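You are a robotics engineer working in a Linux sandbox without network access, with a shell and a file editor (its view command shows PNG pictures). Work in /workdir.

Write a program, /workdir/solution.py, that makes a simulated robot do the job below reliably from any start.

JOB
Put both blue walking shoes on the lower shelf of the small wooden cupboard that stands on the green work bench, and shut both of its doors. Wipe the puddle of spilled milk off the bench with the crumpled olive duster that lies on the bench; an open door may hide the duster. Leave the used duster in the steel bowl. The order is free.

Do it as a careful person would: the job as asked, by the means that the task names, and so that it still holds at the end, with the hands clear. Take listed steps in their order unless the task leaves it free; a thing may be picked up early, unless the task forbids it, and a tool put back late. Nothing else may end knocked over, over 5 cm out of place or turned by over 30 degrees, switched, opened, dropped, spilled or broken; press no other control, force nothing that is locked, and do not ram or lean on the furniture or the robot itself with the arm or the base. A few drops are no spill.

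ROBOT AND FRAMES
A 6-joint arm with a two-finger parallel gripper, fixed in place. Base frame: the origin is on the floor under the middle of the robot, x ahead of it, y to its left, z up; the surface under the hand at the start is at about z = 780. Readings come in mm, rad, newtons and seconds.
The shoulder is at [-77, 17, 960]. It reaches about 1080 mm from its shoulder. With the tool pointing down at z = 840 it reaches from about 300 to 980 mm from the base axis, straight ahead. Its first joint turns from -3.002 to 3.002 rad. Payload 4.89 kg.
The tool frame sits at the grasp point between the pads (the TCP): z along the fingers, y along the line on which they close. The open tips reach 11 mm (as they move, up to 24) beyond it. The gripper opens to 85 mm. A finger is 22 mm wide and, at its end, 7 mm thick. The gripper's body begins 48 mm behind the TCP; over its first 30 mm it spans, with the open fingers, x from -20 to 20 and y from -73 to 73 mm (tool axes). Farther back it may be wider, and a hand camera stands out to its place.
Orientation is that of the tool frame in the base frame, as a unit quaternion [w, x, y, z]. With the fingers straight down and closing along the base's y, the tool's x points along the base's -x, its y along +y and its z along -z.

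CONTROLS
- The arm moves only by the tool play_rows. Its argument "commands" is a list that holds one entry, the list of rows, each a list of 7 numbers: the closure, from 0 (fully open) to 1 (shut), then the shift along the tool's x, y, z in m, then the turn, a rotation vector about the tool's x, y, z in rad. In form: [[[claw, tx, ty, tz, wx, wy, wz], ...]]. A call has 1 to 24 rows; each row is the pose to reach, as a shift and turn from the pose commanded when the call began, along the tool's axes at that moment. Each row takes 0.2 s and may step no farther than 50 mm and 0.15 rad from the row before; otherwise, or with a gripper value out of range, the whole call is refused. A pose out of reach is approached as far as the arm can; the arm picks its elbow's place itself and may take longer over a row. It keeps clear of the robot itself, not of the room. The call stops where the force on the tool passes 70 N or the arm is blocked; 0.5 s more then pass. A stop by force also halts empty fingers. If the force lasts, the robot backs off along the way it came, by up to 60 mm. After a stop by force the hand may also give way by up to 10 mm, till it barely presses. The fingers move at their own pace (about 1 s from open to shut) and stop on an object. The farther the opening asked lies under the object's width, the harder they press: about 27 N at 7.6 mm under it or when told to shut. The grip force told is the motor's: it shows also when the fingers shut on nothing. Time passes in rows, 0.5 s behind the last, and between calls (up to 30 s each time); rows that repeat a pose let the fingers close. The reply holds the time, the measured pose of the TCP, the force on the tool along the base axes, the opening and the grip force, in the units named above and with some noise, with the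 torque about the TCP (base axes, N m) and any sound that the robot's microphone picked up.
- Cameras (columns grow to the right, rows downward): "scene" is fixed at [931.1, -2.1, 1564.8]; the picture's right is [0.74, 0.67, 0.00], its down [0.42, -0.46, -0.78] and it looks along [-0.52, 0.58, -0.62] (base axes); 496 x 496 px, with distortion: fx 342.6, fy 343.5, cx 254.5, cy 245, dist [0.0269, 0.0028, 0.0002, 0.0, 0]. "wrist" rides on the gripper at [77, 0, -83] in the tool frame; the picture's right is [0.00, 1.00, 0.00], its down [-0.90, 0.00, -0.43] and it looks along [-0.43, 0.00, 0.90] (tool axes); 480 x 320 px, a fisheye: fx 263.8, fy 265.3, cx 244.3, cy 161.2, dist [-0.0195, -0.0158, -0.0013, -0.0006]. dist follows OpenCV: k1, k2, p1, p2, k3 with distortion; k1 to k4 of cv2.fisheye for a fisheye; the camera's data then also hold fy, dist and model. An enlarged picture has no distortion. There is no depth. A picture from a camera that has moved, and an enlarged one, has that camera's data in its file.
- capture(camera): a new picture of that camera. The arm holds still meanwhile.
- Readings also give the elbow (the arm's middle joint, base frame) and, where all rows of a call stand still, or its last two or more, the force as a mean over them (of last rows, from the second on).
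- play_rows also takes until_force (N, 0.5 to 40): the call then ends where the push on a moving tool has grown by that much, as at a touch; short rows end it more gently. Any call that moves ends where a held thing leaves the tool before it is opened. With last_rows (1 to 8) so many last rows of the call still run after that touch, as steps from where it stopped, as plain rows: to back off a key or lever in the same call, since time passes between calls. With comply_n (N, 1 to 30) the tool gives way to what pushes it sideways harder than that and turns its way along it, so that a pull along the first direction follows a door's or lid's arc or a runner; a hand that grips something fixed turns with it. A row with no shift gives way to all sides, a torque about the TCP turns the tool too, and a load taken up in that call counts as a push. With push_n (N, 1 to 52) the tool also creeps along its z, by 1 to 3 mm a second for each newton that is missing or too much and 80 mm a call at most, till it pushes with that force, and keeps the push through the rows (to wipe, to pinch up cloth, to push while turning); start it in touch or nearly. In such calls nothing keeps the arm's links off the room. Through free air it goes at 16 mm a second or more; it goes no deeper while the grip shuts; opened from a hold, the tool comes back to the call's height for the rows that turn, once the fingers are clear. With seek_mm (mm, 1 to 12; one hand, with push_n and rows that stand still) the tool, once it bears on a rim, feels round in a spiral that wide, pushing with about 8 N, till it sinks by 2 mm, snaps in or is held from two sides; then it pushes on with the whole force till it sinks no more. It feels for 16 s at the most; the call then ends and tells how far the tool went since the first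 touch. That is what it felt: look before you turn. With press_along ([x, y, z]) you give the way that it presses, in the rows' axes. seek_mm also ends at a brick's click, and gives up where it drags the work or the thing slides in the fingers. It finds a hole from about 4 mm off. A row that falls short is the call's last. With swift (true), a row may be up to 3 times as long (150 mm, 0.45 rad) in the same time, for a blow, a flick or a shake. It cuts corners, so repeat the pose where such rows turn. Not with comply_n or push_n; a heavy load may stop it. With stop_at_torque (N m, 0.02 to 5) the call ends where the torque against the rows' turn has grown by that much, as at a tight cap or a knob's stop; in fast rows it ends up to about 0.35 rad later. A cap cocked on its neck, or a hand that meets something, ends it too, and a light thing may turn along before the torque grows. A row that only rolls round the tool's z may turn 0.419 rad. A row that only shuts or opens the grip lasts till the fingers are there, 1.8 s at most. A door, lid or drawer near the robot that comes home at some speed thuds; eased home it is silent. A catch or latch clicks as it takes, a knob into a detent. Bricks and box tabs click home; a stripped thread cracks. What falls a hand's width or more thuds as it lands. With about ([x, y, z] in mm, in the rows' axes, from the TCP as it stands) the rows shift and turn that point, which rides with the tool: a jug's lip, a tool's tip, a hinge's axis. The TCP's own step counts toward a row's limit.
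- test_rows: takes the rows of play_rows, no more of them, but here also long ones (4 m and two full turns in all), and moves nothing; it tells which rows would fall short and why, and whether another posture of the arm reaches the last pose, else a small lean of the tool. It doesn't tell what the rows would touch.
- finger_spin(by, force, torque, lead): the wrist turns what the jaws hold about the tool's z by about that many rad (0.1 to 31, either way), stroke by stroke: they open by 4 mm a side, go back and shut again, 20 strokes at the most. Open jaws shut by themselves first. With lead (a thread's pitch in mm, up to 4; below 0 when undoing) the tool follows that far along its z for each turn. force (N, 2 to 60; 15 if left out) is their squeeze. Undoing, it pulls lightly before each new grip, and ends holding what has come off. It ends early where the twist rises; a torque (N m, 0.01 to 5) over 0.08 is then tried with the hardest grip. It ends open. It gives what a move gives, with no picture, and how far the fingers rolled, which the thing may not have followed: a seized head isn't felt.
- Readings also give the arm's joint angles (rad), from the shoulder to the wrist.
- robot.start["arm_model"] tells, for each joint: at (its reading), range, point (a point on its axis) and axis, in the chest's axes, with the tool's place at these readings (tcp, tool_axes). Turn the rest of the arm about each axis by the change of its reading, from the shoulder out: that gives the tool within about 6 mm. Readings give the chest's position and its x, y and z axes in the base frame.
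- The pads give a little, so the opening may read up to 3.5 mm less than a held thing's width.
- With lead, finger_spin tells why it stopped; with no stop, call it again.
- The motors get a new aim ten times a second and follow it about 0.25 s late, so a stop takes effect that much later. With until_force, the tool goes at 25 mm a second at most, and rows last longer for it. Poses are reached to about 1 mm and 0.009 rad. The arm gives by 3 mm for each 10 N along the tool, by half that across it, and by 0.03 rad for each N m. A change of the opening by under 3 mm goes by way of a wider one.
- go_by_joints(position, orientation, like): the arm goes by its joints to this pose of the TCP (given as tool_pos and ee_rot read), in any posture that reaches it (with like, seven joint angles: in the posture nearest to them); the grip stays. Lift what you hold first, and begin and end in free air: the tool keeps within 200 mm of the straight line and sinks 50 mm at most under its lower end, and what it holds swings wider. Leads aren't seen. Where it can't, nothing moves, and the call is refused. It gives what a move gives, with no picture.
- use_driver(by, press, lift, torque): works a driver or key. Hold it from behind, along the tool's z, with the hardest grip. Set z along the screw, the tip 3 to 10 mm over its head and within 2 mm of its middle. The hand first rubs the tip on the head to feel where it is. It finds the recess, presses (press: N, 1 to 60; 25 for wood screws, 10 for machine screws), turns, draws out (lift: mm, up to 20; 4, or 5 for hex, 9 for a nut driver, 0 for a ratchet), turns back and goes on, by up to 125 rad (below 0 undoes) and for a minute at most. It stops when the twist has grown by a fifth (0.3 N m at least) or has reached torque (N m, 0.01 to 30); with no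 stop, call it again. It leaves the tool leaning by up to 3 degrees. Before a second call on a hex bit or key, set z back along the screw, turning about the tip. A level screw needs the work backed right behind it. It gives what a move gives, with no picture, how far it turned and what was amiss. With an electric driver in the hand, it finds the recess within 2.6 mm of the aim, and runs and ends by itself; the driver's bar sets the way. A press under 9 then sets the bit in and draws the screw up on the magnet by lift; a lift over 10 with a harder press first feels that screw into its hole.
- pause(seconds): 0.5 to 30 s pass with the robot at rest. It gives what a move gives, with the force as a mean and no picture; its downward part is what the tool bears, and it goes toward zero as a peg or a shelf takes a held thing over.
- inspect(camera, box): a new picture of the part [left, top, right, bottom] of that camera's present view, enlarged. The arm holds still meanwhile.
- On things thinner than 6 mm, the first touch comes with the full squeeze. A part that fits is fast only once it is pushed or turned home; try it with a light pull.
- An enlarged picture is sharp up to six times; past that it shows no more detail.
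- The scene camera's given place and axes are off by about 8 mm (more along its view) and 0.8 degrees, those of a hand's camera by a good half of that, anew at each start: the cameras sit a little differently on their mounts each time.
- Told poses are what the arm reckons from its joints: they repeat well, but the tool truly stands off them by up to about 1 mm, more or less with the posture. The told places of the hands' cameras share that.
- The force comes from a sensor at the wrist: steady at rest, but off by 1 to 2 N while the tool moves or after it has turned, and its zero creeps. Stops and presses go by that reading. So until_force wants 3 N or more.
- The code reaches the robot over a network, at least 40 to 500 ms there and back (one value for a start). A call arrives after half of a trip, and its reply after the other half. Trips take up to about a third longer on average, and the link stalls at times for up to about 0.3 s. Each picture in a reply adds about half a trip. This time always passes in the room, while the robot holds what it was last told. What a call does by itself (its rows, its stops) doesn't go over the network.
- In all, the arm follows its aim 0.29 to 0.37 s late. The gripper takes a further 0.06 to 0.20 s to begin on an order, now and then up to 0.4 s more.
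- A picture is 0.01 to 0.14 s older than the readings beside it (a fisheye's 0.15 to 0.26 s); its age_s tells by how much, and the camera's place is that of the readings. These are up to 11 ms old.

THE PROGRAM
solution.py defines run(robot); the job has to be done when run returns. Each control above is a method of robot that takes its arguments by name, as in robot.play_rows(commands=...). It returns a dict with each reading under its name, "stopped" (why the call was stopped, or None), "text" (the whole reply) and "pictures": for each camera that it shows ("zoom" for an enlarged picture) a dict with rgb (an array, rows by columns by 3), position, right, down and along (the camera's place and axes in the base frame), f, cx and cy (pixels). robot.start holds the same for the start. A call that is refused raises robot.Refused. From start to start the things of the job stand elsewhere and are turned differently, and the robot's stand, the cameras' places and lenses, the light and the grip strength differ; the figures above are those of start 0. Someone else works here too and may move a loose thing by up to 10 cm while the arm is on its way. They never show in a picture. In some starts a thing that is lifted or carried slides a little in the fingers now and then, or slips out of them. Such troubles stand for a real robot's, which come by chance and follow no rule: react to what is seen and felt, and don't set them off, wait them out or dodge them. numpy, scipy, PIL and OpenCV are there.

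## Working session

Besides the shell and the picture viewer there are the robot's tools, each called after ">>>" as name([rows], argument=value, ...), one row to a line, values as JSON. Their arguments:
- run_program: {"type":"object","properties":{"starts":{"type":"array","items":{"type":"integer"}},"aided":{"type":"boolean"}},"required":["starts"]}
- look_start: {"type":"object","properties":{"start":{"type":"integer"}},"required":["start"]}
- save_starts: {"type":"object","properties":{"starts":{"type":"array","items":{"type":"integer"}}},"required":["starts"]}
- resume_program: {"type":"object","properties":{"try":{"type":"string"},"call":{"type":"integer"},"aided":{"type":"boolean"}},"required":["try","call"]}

Start 0 reads:
time_s: 0.0
tool_pos: [-15.9, 474.2, 1177.2]
ee_rot: [0.0, 0.0, 1.0, 0.0]
contact_force: [0.0, 0.0, 0.0]
wrist_torque: [0.0, 0.0, 0.0]
width: 85.0
grasp_force: 0.1
joint angles: [1.447, -0.07, 0.0, 1.55, 1.48, 1.571, 1.447]
elbow: [48.9, -28.1, 1384.0]
chest position: [0.1, -0.0, 959.9]
chest axes: [[1.0, 0.0, 0.0], [0.0, 1.0, 0.0], [0.0, 0.0, 1.0]]
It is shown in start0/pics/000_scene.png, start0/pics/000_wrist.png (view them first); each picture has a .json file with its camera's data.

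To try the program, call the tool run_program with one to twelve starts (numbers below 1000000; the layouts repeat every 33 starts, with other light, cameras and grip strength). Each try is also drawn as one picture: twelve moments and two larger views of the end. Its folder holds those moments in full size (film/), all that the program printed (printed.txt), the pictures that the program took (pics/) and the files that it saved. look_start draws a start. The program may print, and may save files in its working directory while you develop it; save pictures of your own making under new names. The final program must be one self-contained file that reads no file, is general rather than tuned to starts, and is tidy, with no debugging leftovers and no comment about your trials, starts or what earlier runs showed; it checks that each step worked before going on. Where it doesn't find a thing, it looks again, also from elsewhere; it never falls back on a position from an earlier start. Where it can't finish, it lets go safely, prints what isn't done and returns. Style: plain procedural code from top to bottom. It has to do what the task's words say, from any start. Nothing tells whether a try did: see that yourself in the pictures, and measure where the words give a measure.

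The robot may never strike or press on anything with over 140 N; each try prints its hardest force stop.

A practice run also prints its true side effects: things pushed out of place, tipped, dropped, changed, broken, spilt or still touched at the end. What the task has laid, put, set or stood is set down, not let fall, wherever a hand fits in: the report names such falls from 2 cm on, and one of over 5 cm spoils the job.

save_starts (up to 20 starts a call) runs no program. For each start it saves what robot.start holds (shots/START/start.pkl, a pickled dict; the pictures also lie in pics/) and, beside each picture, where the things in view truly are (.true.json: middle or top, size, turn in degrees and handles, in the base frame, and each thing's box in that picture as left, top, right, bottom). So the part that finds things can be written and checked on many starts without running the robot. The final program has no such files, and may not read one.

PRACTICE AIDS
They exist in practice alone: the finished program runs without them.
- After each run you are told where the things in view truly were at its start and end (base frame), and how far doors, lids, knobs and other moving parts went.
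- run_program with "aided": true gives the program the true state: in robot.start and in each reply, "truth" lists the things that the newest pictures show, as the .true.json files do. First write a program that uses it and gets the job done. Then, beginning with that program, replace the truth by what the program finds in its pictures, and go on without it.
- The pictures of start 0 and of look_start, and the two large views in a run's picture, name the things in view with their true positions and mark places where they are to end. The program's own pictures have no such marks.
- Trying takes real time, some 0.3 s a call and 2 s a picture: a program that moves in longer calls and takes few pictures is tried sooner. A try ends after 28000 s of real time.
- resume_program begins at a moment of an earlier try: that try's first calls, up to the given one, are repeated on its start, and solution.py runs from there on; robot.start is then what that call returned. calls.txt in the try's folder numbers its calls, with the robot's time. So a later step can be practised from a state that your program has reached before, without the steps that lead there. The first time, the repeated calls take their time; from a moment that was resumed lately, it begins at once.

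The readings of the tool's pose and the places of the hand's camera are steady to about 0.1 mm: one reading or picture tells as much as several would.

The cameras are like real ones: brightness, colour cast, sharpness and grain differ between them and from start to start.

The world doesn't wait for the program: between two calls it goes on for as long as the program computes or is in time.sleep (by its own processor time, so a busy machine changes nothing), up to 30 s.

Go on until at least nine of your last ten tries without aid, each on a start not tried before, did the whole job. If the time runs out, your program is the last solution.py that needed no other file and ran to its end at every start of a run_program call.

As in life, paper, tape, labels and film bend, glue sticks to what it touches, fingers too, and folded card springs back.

```bash
cd /workdir; ls -laR . | head -50; cat start0/pics/*.json; nproc; free -g; python3 -c "import cv2, scipy, numpy; print(cv2.__version__, scipy.__version__, numpy.__version__)"; pip list 2>/dev/null
```

```text
.:
total 16
drwxr-xr-x  4 agent agent 4096 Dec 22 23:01 .
drwxr-xr-x 22 root  root  4096 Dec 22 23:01 ..
drwxr-xr-x  2 agent agent 4096 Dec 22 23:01 pics
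drwxr-xr-x  3 agent agent 4096 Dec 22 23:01 start0

./pics:
total 8
drwxr-xr-x 2 agent agent 4096 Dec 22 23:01 .
drwxr-xr-x 4 agent agent 4096 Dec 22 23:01 ..

./start0:
total 12
drwxr-xr-x 3 agent agent 4096 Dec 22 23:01 .
drwxr-xr-x 4 agent agent 4096 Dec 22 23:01 ..
drwxr-xr-x 2 agent agent 4096 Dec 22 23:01 pics

./start0/pics:
total 612
drwxr-xr-x 2 agent agent   4096 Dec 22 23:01 .
drwxr-xr-x 3 agent agent   4096 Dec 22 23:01 ..
-rw-r--r-- 1 agent agent    268 Jan  1  1970 000_scene.json
-rw-r--r-- 1 agent agent 400883 Jan  1  1970 000_scene.png
-rw-r--r-- 1 agent agent    270 Jan  1  1970 000_wrist.json
-rw-r--r-- 1 agent agent 204943 Jan  1  1970 000_wrist.png
{"position": [931.1, -2.1, 1564.8], "right": [0.7423, 0.6701, 0.0], "down": [0.4178, -0.4628, -0.7818], "along": [-0.5239, 0.5803, -0.6235], "f": 342.6, "cx": 254.5, "cy": 245.0, "fy": 343.5, "dist": [0.0269, 0.0028, 0.0002, 0.0, 0], "model": "radial", "age_s": 0.088}{"position": [-92.7, 473.4, 1261.6], "right": [-0.0002, 1.0, -0.0], "down": [0.9029, 0.0002, 0.4299], "along": [0.4299, 0.0001, -0.9029], "f": 263.8, "cx": 244.3, "cy": 161.2, "fy": 265.3, "dist": [-0.0195, -0.0158, -0.0013, -0.0006], "model": "fisheye", "age_s": 0.236}2
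               total        used        free      shared  buff/cache   available
Mem:               3           0           3           0           0           3
Swap:              0           0           0
4.12.0 1.16.1 2.3.5
```

View /workdir/start0/pics/000_scene.png

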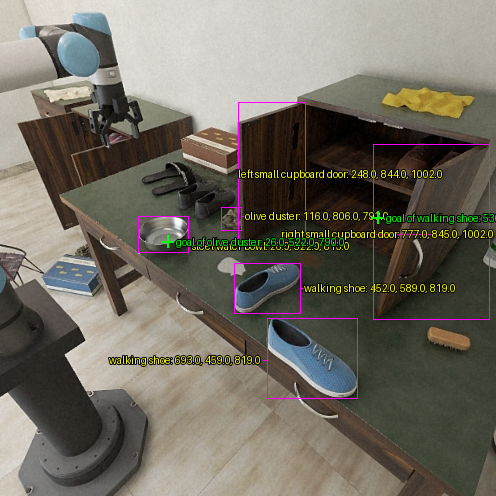

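View /workdir/start0/pics/000_wrist.png

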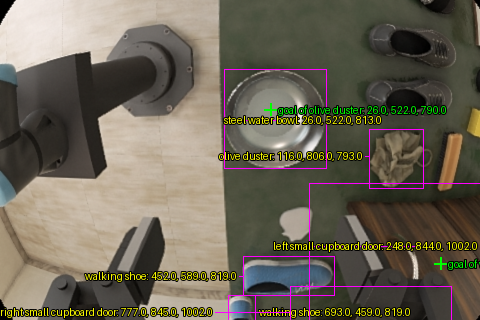

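>>> save_starts(starts=[0,1,2,3,4,5,6,7,8,9,10,11,12,13,14,15,16,17,18,19])

```text
shots/0: start.pkl, pics/000_scene.true.json, pics/000_wrist.true.json
shots/1: start.pkl, pics/000_scene.true.json, pics/000_wrist.true.json
shots/2: start.pkl, pics/000_scene.true.json, pics/000_wrist.true.json
shots/3: start.pkl, pics/000_scene.true.json, pics/000_wrist.true.json
shots/4: start.pkl, pics/000_scene.true.json, pics/000_wrist.true.json
shots/5: start.pkl, pics/000_scene.true.json, pics/000_wrist.true.json
shots/6: start.pkl, pics/000_scene.true.json, pics/000_wrist.true.json
shots/7: start.pkl, pics/000_scene.true.json, pics/000_wrist.true.json
shots/8: start.pkl, pics/000_scene.true.json, pics/000_wrist.true.json
shots/9: start.pkl, pics/000_scene.true.json, pics/000_wrist.true.json
shots/10: start.pkl, pics/000_scene.true.json, pics/000_wrist.true.json
shots/11: start.pkl, pics/000_scene.true.json, pics/000_wrist.true.json
shots/12: start.pkl, pics/000_scene.true.json, pics/000_wrist.true.json
shots/13: start.pkl, pics/000_scene.true.json, pics/000_wrist.true.json
shots/14: start.pkl, pics/000_scene.true.json, pics/000_wrist.true.json
shots/15: start.pkl, pics/000_scene.true.json, pics/000_wrist.true.json
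shots/16: start.pkl, pics/000_scene.true.json, pics/000_wrist.true.json
shots/17: start.pkl, pics/000_scene.true.json, pics/000_wrist.true.json
shots/18: start.pkl, pics/000_scene.true.json, pics/000_wrist.true.json
shots/19: start.pkl, pics/000_scene.true.json, pics/000_wrist.true.json
```

>>> look_start(start=1)

```text
time_s: 0.0
tool_pos: [594.4, -57.3, 1109.8]
ee_rot: [-0.001, 0.0, 1.0, 0.001]
contact_force: [0.0, 0.0, 0.0]
wrist_torque: [0.0, 0.0, 0.0]
width: 85.3
grasp_force: 0.0
joint angles: [-0.36, 0.072, 0.0, 1.58, 1.649, 1.569, -0.36]
elbow: [91.1, -4.0, 1384.1]
chest position: [0.1, -0.2, 960.0]
chest axes: [[1.0, 0.0004, 0.0], [-0.0004, 1.0, 0.0], [0.0, 0.0, 1.0]]
pictures: runs/002_start1/pics/000_scene.png, runs/002_start1/pics/000_wrist.png
```

>>> save_starts(starts=[20,21,22,23,24,25,26,27,28,29,30,31,32,33,34,35,36,37,38,39])

```text
shots/20: start.pkl, pics/000_scene.true.json, pics/000_wrist.true.json
shots/21: start.pkl, pics/000_scene.true.json, pics/000_wrist.true.json
shots/22: start.pkl, pics/000_scene.true.json, pics/000_wrist.true.json
shots/23: start.pkl, pics/000_scene.true.json, pics/000_wrist.true.json
shots/24: start.pkl, pics/000_scene.true.json, pics/000_wrist.true.json
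shots/25: start.pkl, pics/000_scene.true.json, pics/000_wrist.true.json
shots/26: start.pkl, pics/000_scene.true.json, pics/000_wrist.true.json
shots/27: start.pkl, pics/000_scene.true.json, pics/000_wrist.true.json
shots/28: start.pkl, pics/000_scene.true.json, pics/000_wrist.true.json
shots/29: start.pkl, pics/000_scene.true.json, pics/000_wrist.true.json
shots/30: start.pkl, pics/000_scene.true.json, pics/000_wrist.true.json
shots/31: start.pkl, pics/000_scene.true.json, pics/000_wrist.true.json
shots/32: start.pkl, pics/000_scene.true.json, pics/000_wrist.true.json
shots/33: start.pkl, pics/000_scene.true.json, pics/000_wrist.true.json
shots/34: start.pkl, pics/000_scene.true.json, pics/000_wrist.true.json
shots/35: start.pkl, pics/000_scene.true.json, pics/000_wrist.true.json
shots/36: start.pkl, pics/000_scene.true.json, pics/000_wrist.true.json
shots/37: start.pkl, pics/000_scene.true.json, pics/000_wrist.true.json
shots/38: start.pkl, pics/000_scene.true.json, pics/000_wrist.true.json
shots/39: start.pkl, pics/000_scene.true.json, pics/000_wrist.true.json
```

```bash
cd /workdir; ls shots/0 shots/0/pics; cat shots/0/pics/000_scene.true.json; echo; cat shots/0/pics/000_wrist.true.json; python3 -c "
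import pickle
d=pickle.load(open('shots/0/start.pkl','rb'))
for k,v in d.items():
    if k=='pictures':
        for c,p in v.items(): print(c,{a:(b if a!='rgb' else b.shape) for a,b in p.items()})
    else: print(k,v)
"
```

```text
shots/0:
pics
start.pkl

shots/0/pics:
000_scene.json
000_scene.png
000_scene.true.json
000_wrist.json
000_wrist.png
000_wrist.true.json
{"time_s": 0.0, "things": [{"name": "walking shoe", "centre": [452.0, 589.0, 819.0], "size": [250.0, 89.0, 78.0], "yaw": 84.0, "tilt": 0, "foot_top_z": [780.0, 858.0], "box": [234, 263, 300, 313]}, {"name": "small cupboard lower shelf", "top": [530.0, 1175.0, 798.0], "size": [510.0, 336.0], "yaw": 0.0}, {"name": "walking shoe", "centre": [693.0, 459.0, 819.0], "size": [250.0, 89.0, 78.0], "yaw": 0.0, "tilt": 0, "foot_top_z": [780.0, 858.0], "box": [267, 318, 357, 398]}, {"name": "left small cupboard door", "centre": [248.0, 844.0, 1002.0], "handles": [[201.0, 758.0, 980.0]], "moves": "turns", "axis": [0.0, 0.0, -1.0], "pivot": [260.0, 974.0, 0.0], "now": 95.0, "shut_open": [0.0, 112.0], "box": [238, 102, 305, 244]}, {"name": "right small cupboard door", "centre": [777.0, 845.0, 1002.0], "handles": [[801.0, 750.0, 980.0]], "moves": "turns", "axis": [0.0, 0.0, 1.0], "pivot": [800.0, 974.0, 0.0], "now": 80.0, "shut_open": [0.0, 112.0], "box": [373, 144, 489, 319]}, {"name": "olive duster", "centre": [116.0, 806.0, 793.0], "corners": [[151.0, 870.0, 782.0], [54.0, 868.0, 781.0], [75.0, 749.0, 782.0], [175.0, 777.0, 798.0]], "top_z": 819.0, "own_corners": [[54.0, 868.0, 781.0], [75.0, 749.0, 782.0], [145.0, 749.0, 782.0], [151.0, 870.0, 782.0]], "lies_open": 0.36, "box": [221, 207, 241, 230]}, {"name": "steel water bowl", "centre": [26.0, 522.0, 813.0], "size": [170.0, 166.0, 66.0], "yaw": 128.0, "tilt": 0, "foot_top_z":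 [780.0, 846.0], "box": [138, 216, 188, 252]}]}
{"time_s": 0.0, "things": [{"name": "walking shoe", "centre": [452.0, 589.0, 819.0], "size": [250.0, 89.0, 78.0], "yaw": 84.0, "tilt": 0, "foot_top_z": [780.0, 858.0], "box": [243, 256, 334, 295]}, {"name": "small cupboard lower shelf", "top": [530.0, 1175.0, 798.0], "size": [510.0, 336.0], "yaw": 0.0}, {"name": "walking shoe", "centre": [693.0, 459.0, 819.0], "size": [250.0, 89.0, 78.0], "yaw": 0.0, "tilt": 0, "foot_top_z": [780.0, 858.0], "box": [228, 295, 255, 340]}, {"name": "left small cupboard door", "centre": [248.0, 844.0, 1002.0], "handles": [[201.0, 758.0, 980.0]], "moves": "turns", "axis": [0.0, 0.0, -1.0], "pivot": [260.0, 974.0, 0.0], "now": 95.0, "shut_open": [0.0, 112.0], "box": [309, 183, 526, 416]}, {"name": "right small cupboard door", "centre": [777.0, 845.0, 1002.0], "handles": [[801.0, 750.0, 980.0]], "moves": "turns", "axis": [0.0, 0.0, 1.0], "pivot": [800.0, 974.0, 0.0], "now": 80.0, "shut_open": [0.0, 112.0], "box": [290, 286, 451, 427]}, {"name": "olive duster", "centre": [116.0, 806.0, 793.0], "corners": [[151.0, 870.0, 782.0], [54.0, 868.0, 781.0], [75.0, 749.0, 782.0], [175.0, 777.0, 798.0]], "top_z": 819.0, "own_corners": [[54.0, 868.0, 781.0], [75.0, 749.0, 782.0], [145.0, 749.0, 782.0], [151.0, 870.0, 782.0]], "lies_open": 0.36, "box": [369, 129, 423, 188]}, {"name": "steel water bowl", "centre": [26.0, 522.0, 813.0], "size": [170.0, 166.0, 66.0], "yaw": 128.0, "tilt": 0, "foot_top_z": [780.0, 846.0], "box": [224, 69, 326, 168]}]}stopped None
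text time_s: 0.0
tool_pos: [-15.9, 474.2, 1177.2]
ee_rot: [0.0, 0.0, 1.0, 0.0]
contact_force: [0.0, 0.0, 0.0]
wrist_torque: [0.0, 0.0, 0.0]
width: 85.0
grasp_force: 0.1
joint angles: [1.447, -0.07, 0.0, 1.55, 1.48, 1.571, 1.447]
elbow: [48.9, -28.1, 1384.0]
chest position: [0.1, -0.0, 959.9]
chest axes: [[1.0, 0.0, 0.0], [0.0, 1.0, 0.0], [0.0, 0.0, 1.0]]
time_s 0.0
tool_pos [-15.9, 474.2, 1177.2]
ee_rot [0.0, 0.0, 1.0, 0.0]
contact_force [0.0, 0.0, 0.0]
wrist_torque [0.0, 0.0, 0.0]
width 85.0
grasp_force 0.1
joint angles [1.447, -0.07, 0.0, 1.55, 1.48, 1.571, 1.447]
elbow [48.9, -28.1, 1384.0]
chest position [0.1, -0.0, 959.9]
chest axes [[1.0, 0.0, 0.0], [0.0, 1.0, 0.0], [0.0, 0.0, 1.0]]
scene {'position': array([ 931.1,   -2.1, 1564.8]), 'right': array([0.7423, 0.6701, 0.    ]), 'down': array([ 0.4178, -0.4628, -0.7818]), 'along': array([-0.5239,  0.5803, -0.6235]), 'f': 342.6, 'cx': 254.5, 'cy': 245.0, 'fy': 343.5, 'dist': array([0.0269, 0.0028, 0.0002, 0.    , 0.    ]), 'model': 'radial', 'age_s': 0.088, 'rgb': (496, 496, 3)}
wrist {'position': array([ -92.7,  473.4, 1261.6]), 'right': array([-2.e-04,  1.e+00, -0.e+00]), 'down': array([9.029e-01, 2.000e-04, 4.299e-01]), 'along': array([ 4.299e-01,  1.000e-04, -9.029e-01]), 'f': 263.8, 'cx': 244.3, 'cy': 161.2, 'fy': 265.3, 'dist': array([-0.0195, -0.0158, -0.0013, -0.0006]), 'model': 'fisheye', 'age_s': 0.236, 'rgb': (320, 480, 3)}
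arm_model {'at': [1.4467, -0.06912, 0.0, 1.5495, 1.48021, 1.5708, 1.44653], 'range': [[-2.96706, 2.96706], [-1.65806, 1.95477], [0.0, 0.0], [0.03491, 2.86234], [-1.15192, 4.76475], [-2.96706, 2.96706], [-3.05433, 3.05433]], 'point': [[60.0, 0.0, 0.0], [-76.9, 17.1, 0.0], [-76.9, 17.1, 0.0], [49.4, -28.2, 424.0], [97.8, 359.2, 459.4], [-28.3, 374.9, 459.4], [-15.9, 474.1, 359.4]], 'axis': [[0.0, 0.0, 1.0], [-0.9923, 0.1238, 0.0], [0.0, 0.0, 0.0], [-0.9923, 0.1238, 0.0], [0.9923, -0.1238, 0.0], [-0.1238, -0.9923, 0.0002], [0.0, -0.0002, -1.0]], 'slides': [False, False, False, False, False, False, False], 'tcp': [-15.9, 474.1, 217.3], 'tool_axes': [[-1.0, -0.0001, 0.0], [-0.0001, 1.0, -0.0002], [0.0, -0.0002, -1.0]]}
```

View /workdir/runs/002_start1/pics/000_scene.png

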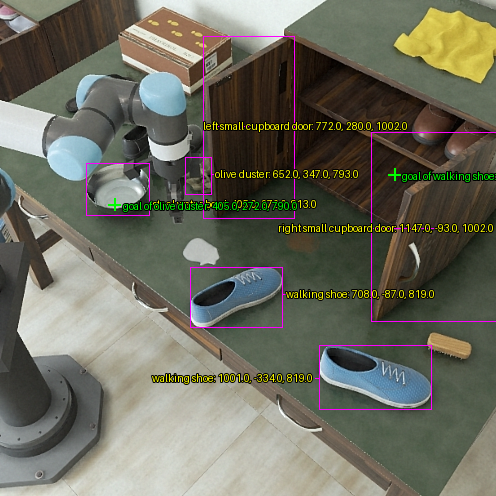

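```bash
cd /workdir; mkdir -p tmp; cat > tmp/mont.py <<'E'
import pickle, numpy as np, cv2, json
for g in range(0,36,9):
    ims=[]
    for s in range(g,g+9):
        d=pickle.load(open(f'shots/{s}/start.pkl','rb'))
        im=d['pictures']['scene']['rgb'].copy()
        im=cv2.resize(im,(496,496))
        cv2.putText(im,str(s),(5,25),0,0.9,(255,0,0),2)
        ims.append(im)
    M=np.vstack([np.hstack(ims[i:i+3]) for i in (0,3,6)])
    cv2.imwrite(f'tmp/m{g}.png',M[...,::-1])
for s in range(40):
    d=pickle.load(open(f'shots/{s}/start.pkl','rb'))
    T={}
    for c in ('scene','wrist'):
        for t in json.load(open(f'shots/{s}/pics/000_{c}.true.json'))['things']:
            T[(t['name'],tuple(t.get('centre',t.get('top'))))]=t
    p=d['pictures']['scene']
    print(s,'tool',d['tool_pos'],'cam',p['position'],p['along'],p['rgb'].shape,round(p['f']),'sh',d['arm_model']['point'][0],d['chest position'])
    for (n,c),t in T.items():
        print('    ',n,c,t.get('size',''),t.get('yaw',''),t.get('pivot',''),t.get('now',''),t.get('handles',''),t.get('top_z',''))
E
python3 tmp/mont.py > tmp/all.txt; head -120 tmp/all.txt
```

```text
0 tool [-15.9, 474.2, 1177.2] cam [ 931.1   -2.1 1564.8] [-0.5239  0.5803 -0.6235] (496, 496, 3) 343 sh [60.0, 0.0, 0.0] [0.1, -0.0, 959.9]
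     walking shoe (452.0, 589.0, 819.0) [250.0, 89.0, 78.0] 84.0    
     small cupboard lower shelf (530.0, 1175.0, 798.0) [510.0, 336.0] 0.0    
     walking shoe (693.0, 459.0, 819.0) [250.0, 89.0, 78.0] 0.0    
     left small cupboard door (248.0, 844.0, 1002.0)   [260.0, 974.0, 0.0] 95.0 [[201.0, 758.0, 980.0]] 
     right small cupboard door (777.0, 845.0, 1002.0)   [800.0, 974.0, 0.0] 80.0 [[801.0, 750.0, 980.0]] 
     olive duster (116.0, 806.0, 793.0)      819.0
     steel water bowl (26.0, 522.0, 813.0) [170.0, 166.0, 66.0] 128.0    
1 tool [594.4, -57.3, 1109.8] cam [ 690.6 -940.3 2041.8] [ 0.0546  0.6361 -0.7697] (496, 496, 3) 617 sh [60.0, 0.0, 0.0] [0.1, -0.2, 960.0]
     walking shoe (708.0, -87.0, 819.0) [250.0, 89.0, 78.0] 28.0    
     small cupboard lower shelf (1205.0, 315.0, 798.0) [510.0, 336.0] -45.0    
     walking shoe (1001.0, -334.0, 819.0) [250.0, 89.0, 78.0] -23.0    
     left small cupboard door (772.0, 280.0, 1002.0)   [872.0, 364.0, 0.0] 95.0 [[678.0, 253.0, 980.0]] 
     right small cupboard door (1147.0, -93.0, 1002.0)   [1254.0, -18.0, 0.0] 80.0 [[1097.0, -177.0, 980.0]] 
     olive duster (652.0, 347.0, 793.0)      819.0
     steel water bowl (405.0, 272.0, 813.0) [170.0, 166.0, 66.0] -122.0    
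2 tool [286.3, -334.7, 1148.4] cam [1014.7  198.8 2187.3] [-0.4322 -0.3752 -0.82  ] (496, 496, 3) 581 sh [60.0, 0.0, 0.0] [0.1, 0.0, 959.9]
     walking shoe (392.0, -671.0, 819.0) [250.0, 89.0, 78.0] 140.0    
     small cupboard lower shelf (668.0, -923.0, 798.0) [510.0, 336.0] -135.0    
     walking shoe (58.0, -715.0, 819.0) [250.0, 89.0, 78.0] 48.0    
     left small cupboard door (633.0, -489.0, 1002.0)   [717.0, -590.0, 0.0] 95.0 [[606.0, -395.0, 980.0]] 
     right small cupboard door (260.0, -864.0, 1002.0)   [335.0, -971.0, 0.0] 80.0 [[176.0, -814.0, 980.0]] 
     olive duster (700.0, -369.0, 793.0)      819.0
     steel water bowl (601.0, -58.0, 813.0) [170.0, 166.0, 66.0] 53.0    
3 tool [610.4, -81.6, 1133.0] cam [ 227.   982.6 2064.2] [ 0.2145 -0.592  -0.7769] (496, 496, 3) 616 sh [60.0, 0.0, 0.0] [-0.1, -0.0, 960.1]
     walking shoe (585.0, -29.0, 819.0) [250.0, 89.0, 78.0] -22.0    
     small cupboard lower shelf (1125.0, -80.0, 798.0) [510.0, 336.0] -90.0    
     walking shoe (537.0, -319.0, 819.0) [250.0, 89.0, 78.0] -22.0    
     left small cupboard door (794.0, 202.0, 1002.0)   [924.0, 190.0, 0.0] 95.0 [[708.0, 249.0, 980.0]] 
     right small cupboard door (795.0, -327.0, 1002.0)   [924.0, -350.0, 0.0] 80.0 [[700.0, -351.0, 980.0]] 
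     olive duster (756.0, 334.0, 793.0)      819.0
     steel water bowl (453.0, 424.0, 813.0) [170.0, 166.0, 66.0] -79.0    
4 tool [382.2, 207.5, 1208.1] cam [  552.4 -1235.3  2211.4] [ 0.0633  0.7293 -0.6813] (496, 496, 3) 642 sh [60.0, 0.0, 0.0] [-0.1, 0.1, 960.0]
     walking shoe (718.0, -69.0, 819.0) [250.0, 89.0, 78.0] -160.0    
     small cupboard lower shelf (1206.0, 315.0, 798.0) [510.0, 336.0] -45.0    
     walking shoe (1009.0, -22.0, 819.0) [250.0, 89.0, 78.0] -26.0    
     left small cupboard door (772.0, 279.0, 1002.0)   [873.0, 363.0, 0.0] 95.0 [[678.0, 253.0, 980.0]] 
     right small cupboard door (1147.0, -94.0, 1002.0)   [1254.0, -18.0, 0.0] 80.0 [[1097.0, -177.0, 980.0]] 
     olive duster (652.0, 347.0, 793.0)      819.0
     steel water bowl (372.0, 243.0, 813.0) [170.0, 166.0, 66.0] 107.0    
5 tool [517.7, 26.9, 1127.8] cam [ 264.4  886.2 2103. ] [ 0.1721 -0.5708 -0.8028] (496, 496, 3) 528 sh [60.0, 0.0, 0.0] [-0.0, 0.1, 960.0]
     walking shoe (755.0, -34.0, 819.0) [250.0, 89.0, 78.0] -113.0    
     small cupboard lower shelf (1075.0, -130.0, 798.0) [510.0, 336.0] -90.0    
     walking shoe (420.0, -427.0, 819.0) [250.0, 89.0, 78.0] -88.0    
     left small cupboard door (744.0, 152.0, 1002.0)   [874.0, 140.0, 0.0] 95.0 [[658.0, 199.0, 980.0]] 
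     right small cupboard door (745.0, -378.0, 1002.0)   [874.0, -400.0, 0.0] 80.0 [[650.0, -401.0, 980.0]] 
     olive duster (706.0, 284.0, 793.0)      819.0
     steel water bowl (447.0, 442.0, 813.0) [170.0, 166.0, 66.0] -86.0    
6 tool [532.4, 7.6, 1198.2] cam [ 139.7 -721.9 1738.9] [ 0.3497  0.581  -0.735 ] (496, 496, 3) 425 sh [60.0, 0.0, 0.0] [-0.0, 0.1, 960.1]
     walking shoe (608.0, -107.0, 819.0) [250.0, 89.0, 78.0] -177.0    
     small cupboard lower shelf (1075.0, -230.0, 798.0) [510.0, 336.0] -90.0    
     walking shoe (439.0, -319.0, 819.0) [250.0, 89.0, 78.0] -23.0    
     left small cupboard door (744.0, 52.0, 1002.0)   [874.0, 40.0, 0.0] 95.0 [[658.0, 99.0, 980.0]] 
     right small cupboard door (745.0, -477.0, 1002.0)   [874.0, -500.0, 0.0] 80.0 [[650.0, -501.0, 980.0]] 
     olive duster (706.0, 184.0, 793.0)      819.0
     steel water bowl (431.0, 359.0, 813.0) [170.0, 166.0, 66.0] 49.0    
7 tool [604.8, 41.1, 1141.3] cam [-273.7  586.9 1868.7] [ 0.5223 -0.136  -0.8419] (496, 496, 3) 385 sh [60.0, 0.0, 0.0] [0.1, -0.2, 960.0]
     walking shoe (500.0, 537.0, 819.0) [250.0, 89.0, 78.0] -106.0    
     small cupboard lower shelf (852.0, 739.0, 798.0) [510.0, 336.0] -45.0    
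     walking shoe (498.0, 177.0, 819.0) [250.0, 89.0, 78.0] -9.0    
     left small cupboard door (419.0, 704.0, 1002.0)   [519.0, 788.0, 0.0] 95.0 [[325.0, 677.0, 980.0]] 
     right small cupboard door (794.0, 331.0, 1002.0)   [901.0, 406.0, 0.0] 80.0 [[744.0, 247.0, 980.0]] 
     olive duster (298.0, 771.0, 793.0)      819.0
     steel water bowl (28.0, 710.0, 813.0) [170.0, 166.0, 66.0] -5.0    
     sole brush (834.0, 156.0, 797.0) [95.0, 36.0, 34.0] -25.0    
8 tool [517.4, 140.3, 1140.9] cam [-445.3  560.5 2069.5] [ 0.5968 -0.0871 -0.7976] (496, 496, 3) 590 sh [60.0, 0.0, 0.0] [-0.2, 0.0, 960.0]
     walking shoe (577.0, 265.0, 819.0) [250.0, 89.0, 78.0] 135.0    
     small cupboard lower shelf (852.0, 739.0, 798.0) [510.0, 336.0] -45.0    
     walking shoe (521.0, 120.0, 819.0) [250.0, 89.0, 78.0] -31.0    
     left small cupboard door (419.0, 704.0, 1002.0)   [519.0, 788.0, 0.0] 95.0 [[325.0, 677.0, 980.0]] 
     right small cupboard door (794.0, 331.0, 1002.0)   [901.0, 406.0, 0.0] 80.0 [[744.0, 247.0, 980.0]] 
     olive duster (298.0, 771.0, 793.0)      819.0
     steel water bowl (112.0, 636.0, 813.0) [170.0, 166.0, 66.0] -130.0    
9 tool [474.5, -273.1, 1141.0] cam [ 391.5  702.2 1803.9] [ 0.134  -0.5862 -0.799 ] (496, 496, 3) 414 sh [60.0, 0.0, 0.0] [0.0, 0.1, 959.9]
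     walking shoe (750.0, 43.0, 819.0) [250.0, 89.0, 78.0] 151.0    
     small cupboard lower shelf (1125.0, -80.0, 798.0) [510.0, 336.0] -90.0    
     walking shoe (486.0, -326.0, 819.0) [250.0, 89.0, 78.0] -53.0    
     left small cupboard door (794.0, 201.0, 1002.0)   [924.0, 190.0, 0.0] 95.0 [[708.0, 249.0, 980.0]] 
     right small cupboard door (795.0, -328.0, 1002.0)   [924.0, -350.0, 0.0] 80.0 [[700.0, -351.0, 980.0]] 
     olive duster (756.0, 334.0, 793.0)      819.0
     steel water bowl (490.0, 384.0, 813.0) [170.0, 166.0, 66.0] -26.0    
10 tool [576.7, 55.5, 1133.5] cam [-536.1  859.7 2074.7] [ 0.5882 -0.2612 -0.7654] (496, 496, 3) 565 sh [60.0, 0.0, 0.0] [0.1, 0.1, 960.0]
     walking shoe (516.0, 529.0, 819.0) [250.0, 89.0, 78.0] -141.0    
     small cupboard lower shelf (852.0, 739.0, 798.0) [510.0, 336.0] -45.0    
     walking shoe (641.0, 276.0, 819.0) [250.0, 89.0, 78.0] -128.0    
     left small cupboard door (418.0, 704.0, 1002.0)   [519.0, 788.0, 0.0] 95.0 [[325.0, 677.0, 980.0]] 
     right small cupboard door (794.0, 331.0, 1002.0)   [901.0, 406.0, 0.0] 80.0 [[743.0, 247.0, 980.0]] 
     olive duster (298.0, 771.0, 793.0)      819.0
     steel water bowl (51.0, 650.0, 813.0) [170.0, 166.0, 66.0] -87.0    
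     sole brush (834.0, 156.0, 797.0) [95.0, 36.0, 34.0] -25.0    
11 tool [180.5, 506.9, 1161.3] cam [-1145.5   351.4  1952.3] [ 0.8236  0.0575 -0.5642] (496, 496, 3) 669 sh [60.0, 0.0, 0.0] [0.0, 0.0, 960.0]
     walking shoe (398.0, 626.0, 819.0) [250.0, 89.0, 78.0] 73.0    
     small cupboard lower shelf (781.0, 739.0, 798.0) [510.0, 336.0] -45.0    
     walking shoe (490.0, 331.0, 819.0) [250.0, 89.0, 78.0] 114.0    
     left small cupboard door (348.0, 704.0, 1002.0)   [448.0, 788.0, 0.0] 95.0 [[254.0, 677.0, 980.0]] 
     right small cupboard door (723.0, 331.0, 1002.0)   [830.0, 406.0, 0.0] 80.0 [[673.0, 247.0, 980.0]] 
     olive duster (228.0, 771.0, 793.0)      819.0
     steel water bowl (42.0, 653.0, 813.0) [170.0, 166.0, 66.0] -32.0    
12 tool [539.4, -152.5, 1172.0] cam [  385.1 -1294.4  2110.1] [ 0.2088  0.7621 -0.6129] (496, 496, 3) 669 sh [60.0, 0.0, 0.0] [0.1, 0.0, 959.9]
     walking shoe (863.0, 153.0, 819.0) [250.0, 89.0, 78.0] 13.0    
     small cupboard lower shelf (1205.0, 315.0, 798.0) [510.0, 336.0] -45.0    
     walking shoe (806.0, -55.0, 819.0) [250.0, 89.0, 78.0] -44.0    
     left small cupboard door (772.0, 280.0, 1002.0)   [872.0, 364.0, 0.0] 95.0 [[678.0, 253.0, 980.0]] 
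     right small cupboard door (1147.0, -93.0, 1002.0)   [1254.0, -18.0, 0.0] 80.0 [[1097.0, -177.0, 980.0]] 
     olive duster (652.0, 347.0, 793.0)      819.0
     steel water bowl (307.0, 301.0, 813.0) [170.0, 166.0, 66.0] 135.0    
13 tool [485.0, -68.2, 1200.8] cam [ 594.1  171.6 1972.3] [-0.1692 -0.4515 -0.8761] (496, 496, 3) 396 sh [60.0, 0.0, 0.0] [0.2, -0.0, 960.0]
     walking shoe (489.0, -620.0, 819.0) [250.0, 89.0, 78.0] -33.0    
     small cupboard lower shelf (668.0, -923.0, 798.0) [510.0, 336.0] -135.0    
     walking shoe (177.0, -473.0, 819.0) [250.0, 89.0, 78.0] 16.0    
     left small cupboard door (633.0, -489.0, 1002.0)   [717.0, -590.0, 0.0] 95.0 [[606.0, -395.0, 980.0]] 
     right small cupboard door (260.0, -864.0, 1002.0)   [335.0, -971.0, 0.0] 80.0 [[176.0, -814.0, 980.0]] 
     olive duster (700.0, -369.0, 793.0)      819.0
     steel water bowl (625.0, -51.0, 813.0) [170.0, 166.0, 66.0] 106.0    
14 tool [458.5, 167.0, 1150.0] cam [ 232.  -602.9 1751.3] [ 0.3794  0.516  -0.768 ] (496, 496, 3) 523 sh [60.0, 0.0, 0.0] [-0.0, 0.2, 959.9]
     walking shoe (527.0, -33.0, 819.0) [250.0, 89.0, 78.0] 7.0    
     small cupboard lower shelf (1125.0, -130.0, 798.0) [510.0, 336.0] -90.0    
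     walking shoe (596.0, -282.0, 819.0) [250.0, 89.0, 78.0] 25.0    
     left small cupboard door (794.0, 152.0, 1002.0)   [924.0, 140.0, 0.0] 95.0 [[708.0, 199.0, 980.0]] 
     right small cupboard door (795.0, -377.0, 1002.0)   [924.0, -400.0, 0.0] 80.0 [[700.0, -401.0, 980.0]] 
```

View /workdir/tmp/m0.png

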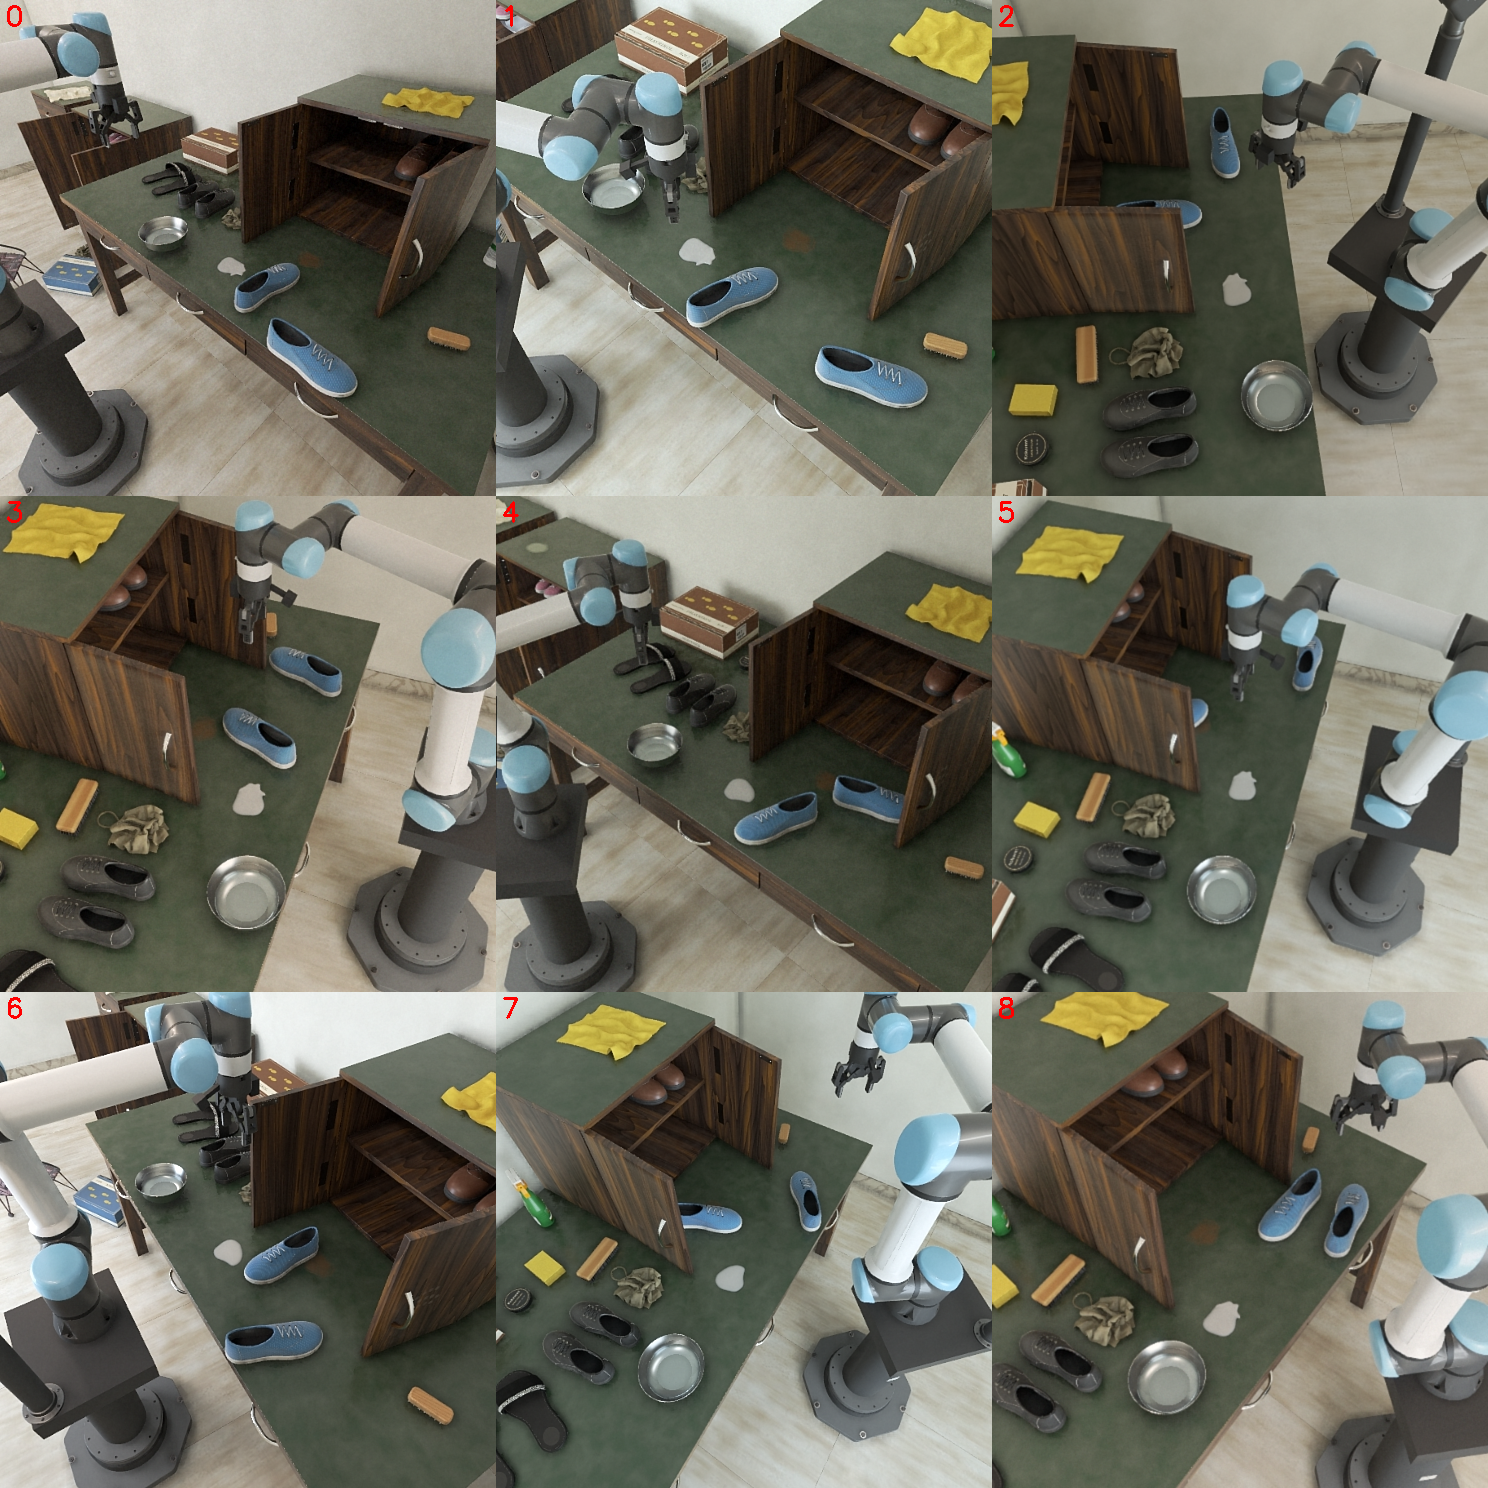

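```bash
cd /workdir; cat > tmp/truth.py <<'E'
import pickle, numpy as np, json
def load(s):
    d=pickle.load(open(f'/workdir/shots/{s}/start.pkl','rb'))
    T={}
    for c in ('scene','wrist'):
        for t in json.load(open(f'/workdir/shots/{s}/pics/000_{c}.true.json'))['things']:
            T[(t['name'],tuple(t.get('centre',t.get('top'))))]=t
    return d,list(T.values())
def frame(T):
    L=[t for t in T if t['name'].startswith('left small')][0]['pivot']
    R=[t for t in T if t['name'].startswith('right small')][0]['pivot']
    L=np.array(L);R=np.array(R)
    o=(L+R)/2; u=(R-L)/np.linalg.norm(R-L); v=np.array([-u[1],u[0],0])
    return o,np.array([u,v,[0,0,1]])
if __name__=='__main__':
  for s in range(40):
    d,T=load(s)
    o,A=frame(T); yaw=np.degrees(np.arctan2(A[0,1],A[0,0]))
    f=lambda p: np.round(A@(np.array(p)-o))[:2].astype(int).tolist()
    out=f'{s} yaw {yaw:.0f} base {f([0,0,0])} j1 {f([60,0,0])} cam {f(d["pictures"]["scene"]["position"])} tool {f(d["tool_pos"])}'
    for t in T:
        if 'shoe' in t['name']: out+=f' | sh {f(t["centre"])} {(t["yaw"]-yaw+180)%360-180:.0f}'
    for t in T:
        if 'bowl' in t['name']: out+=f' | bowl {f(t["centre"])}'
        if 'duster' in t['name']: out+=f' | d {f(t["centre"])}'
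        if 'door' in t['name']: out+=f' | {t["now"]:.0f}'
    print(out)
E
python3 tmp/truth.py; grep -v -E "walking|door|shelf|duster|bowl|tool" tmp/all.txt
```

```text
0 yaw 0 base [-530, -974] j1 [-470, -974] cam [401, -976] tool [-546, -500] | sh [-78, -385] 84 | sh [163, -515] 0 | 95 | 80 | d [-414, -168] | bowl [-504, -452]
1 yaw -45 base [-629, -874] j1 [-587, -832] cam [524, -1051] tool [-169, -494] | sh [-67, -435] 73 | sh [315, -402] 22 | 95 | 80 | d [-414, -168] | bowl [-535, -395]
2 yaw -135 base [-179, -924] j1 [-221, -882] cam [-1038, -348] tool [-145, -485] | sh [18, -172] -85 | sh [285, -377] -177 | 95 | 80 | d [-414, -168] | bowl [-563, -459]
3 yaw -90 base [-80, -924] j1 [-80, -864] cam [-1063, -697] tool [2, -314] | sh [-51, -339] 68 | sh [239, -387] 68 | 95 | 80 | d [-414, -168] | bowl [-504, -471]
4 yaw -45 base [-630, -874] j1 [-588, -832] cam [634, -1357] tool [-507, -457] | sh [-74, -415] -115 | sh [99, -176] 19 | 95 | 80 | d [-414, -168] | bowl [-539, -439]
5 yaw -90 base [-130, -874] j1 [-130, -814] cam [-1016, -610] tool [-157, -356] | sh [-96, -119] -23 | sh [297, -454] 2 | 95 | 80 | d [-414, -168] | bowl [-572, -427]
6 yaw -90 base [-230, -874] j1 [-230, -814] cam [492, -734] tool [-238, -342] | sh [-123, -266] -87 | sh [89, -435] 67 | 95 | 80 | d [-414, -168] | bowl [-589, -443]
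7 yaw -45 base [-80, -924] j1 [-37, -882] cam [-688, -703] tool [319, -467] | sh [-106, -191] -61 | sh [147, -447] 36 | 95 | 80 | d [-414, -168] | bowl [-562, -402]
8 yaw -45 base [-80, -924] j1 [-37, -882] cam [-791, -843] tool [187, -459] | sh [141, -329] -180 | sh [204, -471] 14 | 95 | 80 | d [-414, -168] | bowl [-450, -395]
9 yaw -90 base [-80, -924] j1 [-80, -864] cam [-782, -532] tool [193, -450] | sh [-123, -174] -119 | sh [246, -438] 37 | 95 | 80 | d [-414, -168] | bowl [-464, -434]
10 yaw -45 base [-80, -924] j1 [-37, -882] cam [-1067, -695] tool [289, -477] | sh [-89, -185] -96 | sh [178, -276] -83 | 95 | 80 | d [-414, -168] | bowl [-503, -429]
11 yaw -45 base [-30, -874] j1 [13, -832] cam [-1088, -1435] tool [-260, -388] | sh [-191, -150] 118 | sh [83, -293] 159 | 95 | 80 | d [-414, -168] | bowl [-462, -383]
12 yaw -45 base [-629, -874] j1 [-587, -832] cam [558, -1517] tool [-140, -600] | sh [-127, -156] 58 | sh [-21, -343] 1 | 95 | 80 | d [-414, -168] | bowl [-625, -444]
13 yaw -135 base [-179, -924] j1 [-221, -882] cam [-721, -626] tool [-474, -533] | sh [-87, -140] 102 | sh [30, -464] 151 | 95 | 80 | d [-414, -168] | bowl [-585, -447]
14 yaw -90 base [-130, -924] j1 [-130, -864] cam [473, -692] tool [-297, -466] | sh [-97, -397] 97 | sh [152, -328] 115 | 95 | 80 | d [-414, -168] | bowl [-627, -376]
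15 yaw -90 base [-180, -724] j1 [-180, -664] cam [816, -1236] tool [11, -197] | sh [-124, -194] -118 | sh [-63, -493] -179 | sh [83, 214] -90 | sh [187, 208] -90 | 95 | 80 | d [-414, -168] | bowl [-507, -401]
16 yaw -90 base [20, -824] j1 [20, -764] cam [-802, -761] tool [226, -426] | sh [-76, -440] -104 | sh [63, -263] -92 | 95 | 80 | d [-414, -168] | bowl [-424, -397]
17 yaw -45 base [-80, -924] j1 [-37, -882] cam [-898, -618] tool [90, -390] | sh [-58, -334] -114 | sh [220, -438] -39 | 95 | 80 | d [-414, -168] | bowl [-526, -417]
18 yaw -135 base [21, -824] j1 [-22, -781] cam [-836, -773] tool [-46, -369] | sh [-79, -354] 90 | sh [88, -399] -58 | 95 | 80 | d [-414, -168] | bowl [-532, -441]
19 yaw -45 base [-80, -924] j1 [-37, -882] cam [-188, -81] tool [-223, -434] | sh [-74, -262] 115 | sh [224, -361] -59 | 95 | 80 | d [-414, -168] | bowl [-495, -396]
20 yaw -135 base [-179, -924] j1 [-221, -882] cam [-822, -317] tool [-328, -384] | sh [-85, -447] -97 | sh [73, -231] 82 | 95 | 80 | d [-414, -168] | bowl [-392, -445]
21 yaw -45 base [-180, -824] j1 [-138, -781] cam [-1355, -334] tool [-350, -381] | sh [-72, -307] -107 | sh [122, -418] 85 | 95 | 80 | d [-415, -168] | bowl [-600, -419]
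22 yaw -45 base [-30, -874] j1 [13, -832] cam [688, -805] tool [-308, -489] | sh [-80, -262] -111 | sh [124, -450] 119 | 95 | 80 | d [-414, -168] | bowl [-472, -435]
23 yaw -135 base [-179, -924] j1 [-221, -882] cam [-913, -691] tool [-28, -516] | sh [-85, -422] 81 | sh [228, -340] -172 | 95 | 80 | d [-414, -168] | bowl [-496, -386]
24 yaw -90 base [-30, -974] j1 [-30, -914] cam [-850, -738] tool [230, -478] | sh [-141, -218] -87 | sh [158, -309] -14 | 95 | 80 | d [-414, -168] | bowl [-405, -427]
25 yaw -90 base [-80, -924] j1 [-80, -864] cam [-830, -839] tool [-62, -362] | sh [-90, -451] -111 | sh [146, -285] 128 | 95 | 80 | d [-414, -168] | bowl [-463, -425]
26 yaw -90 base [-80, -924] j1 [-80, -864] cam [-753, -539] tool [-185, -497] | sh [-37, -152] 93 | sh [258, -379] -143 | 95 | 80 | d [-414, -168] | bowl [-601, -458]
27 yaw -45 base [-180, -824] j1 [-138, -781] cam [-240, -125] tool [-280, -360] | sh [-73, -120] -109 | sh [223, -434] 117 | 95 | 80 | d [-415, -168] | bowl [-523, -409]
28 yaw -135 base [-180, -924] j1 [-223, -882] cam [491, -714] tool [-141, -452] | sh [-103, -233] -97 | sh [191, -396] -143 | 95 | 80 | d [-414, -168] | bowl [-449, -409]
29 yaw -90 base [-30, -974] j1 [-30, -914] cam [-858, -918] tool [-169, -490] | sh [30, -151] 61 | sh [285, -395] 1 | 95 | 80 | d [-414, -168] | bowl [-446, -412]
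30 yaw -90 base [20, -724] j1 [20, -664] cam [-716, -602] tool [23, -199] | sh [-144, -166] 164 | sh [134, -273] 66 | sh [84, 214] -90 | sh [187, 208] -90 | 95 | 80 | d [-414, -168] | bowl [-550, -440]
31 yaw -45 base [-629, -874] j1 [-587, -832] cam [765, -1305] tool [-75, -615] | sh [-79, -354] 90 | sh [122, -361] 3 | 95 | 80 | d [-414, -168] | bowl [-437, -382]
32 yaw -90 base [-80, -924] j1 [-80, -864] cam [-1548, -1144] tool [-276, -492] | sh [-22, -390] -87 | sh [142, -243] 109 | 95 | 80 | d [-414, -168] | bowl [-573, -479]
33 yaw 0 base [-530, -974] j1 [-470, -974] cam [246, -968] tool [-88, -642] | sh [-78, -385] 84 | sh [163, -515] 0 | 95 | 80 | d [-414, -168] | bowl [-504, -452]
34 yaw -45 base [-629, -874] j1 [-587, -832] cam [556, -1570] tool [-79, -769] | sh [-67, -435] 73 | sh [315, -402] 22 | 95 | 80 | d [-414, -168] | bowl [-535, -395]
35 yaw -135 base [-179, -924] j1 [-221, -882] cam [-1006, -780] tool [-33, -383] | sh [18, -172] -85 | sh [285, -377] -177 | 95 | 80 | d [-414, -168] | bowl [-563, -459]
36 yaw -90 base [-80, -924] j1 [-80, -864] cam [-862, -184] tool [-430, -603] | sh [-51, -339] 68 | sh [239, -387] 68 | 95 | 80 | d [-414, -168] | bowl [-504, -471]
37 yaw -45 base [-629, -874] j1 [-587, -832] cam [688, -1971] tool [-508, -400] | sh [-73, -415] -115 | sh [99, -175] 19 | 95 | 80 | d [-414, -168] | bowl [-538, -439]
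38 yaw -90 base [-130, -874] j1 [-130, -814] cam [-481, -138] tool [-200, -318] | sh [-96, -119] -23 | sh [297, -454] 2 | 95 | 80 | d [-414, -168] | bowl [-572, -427]
39 yaw -90 base [-230, -874] j1 [-230, -814] cam [-312, -209] tool [101, -422] | sh [-123, -266] -87 | sh [89, -435] 67 | 95 | 80 | d [-414, -168] | bowl [-589, -443]
     sole brush (834.0, 156.0, 797.0) [95.0, 36.0, 34.0] -25.0    
     sole brush (834.0, 156.0, 797.0) [95.0, 36.0, 34.0] -25.0    
     yellow buffing cloth (922.0, -241.0, 1245.0)      1267.0
     leather shoe (938.0, -263.0, 1069.0) [275.0, 93.0, 78.0] -180.0    
     leather shoe (932.0, -367.0, 1069.0) [275.0, 93.0, 78.0] 180.0    
     sole brush (600.0, -380.0, 797.0) [95.0, 36.0, 34.0] -70.0    
     yellow buffing cloth (922.0, -41.0, 1245.0)      1267.0
     leather shoe (938.0, -64.0, 1069.0) [275.0, 93.0, 78.0] 180.0    
     leather shoe (932.0, -167.0, 1069.0) [275.0, 93.0, 78.0] 180.0    
```

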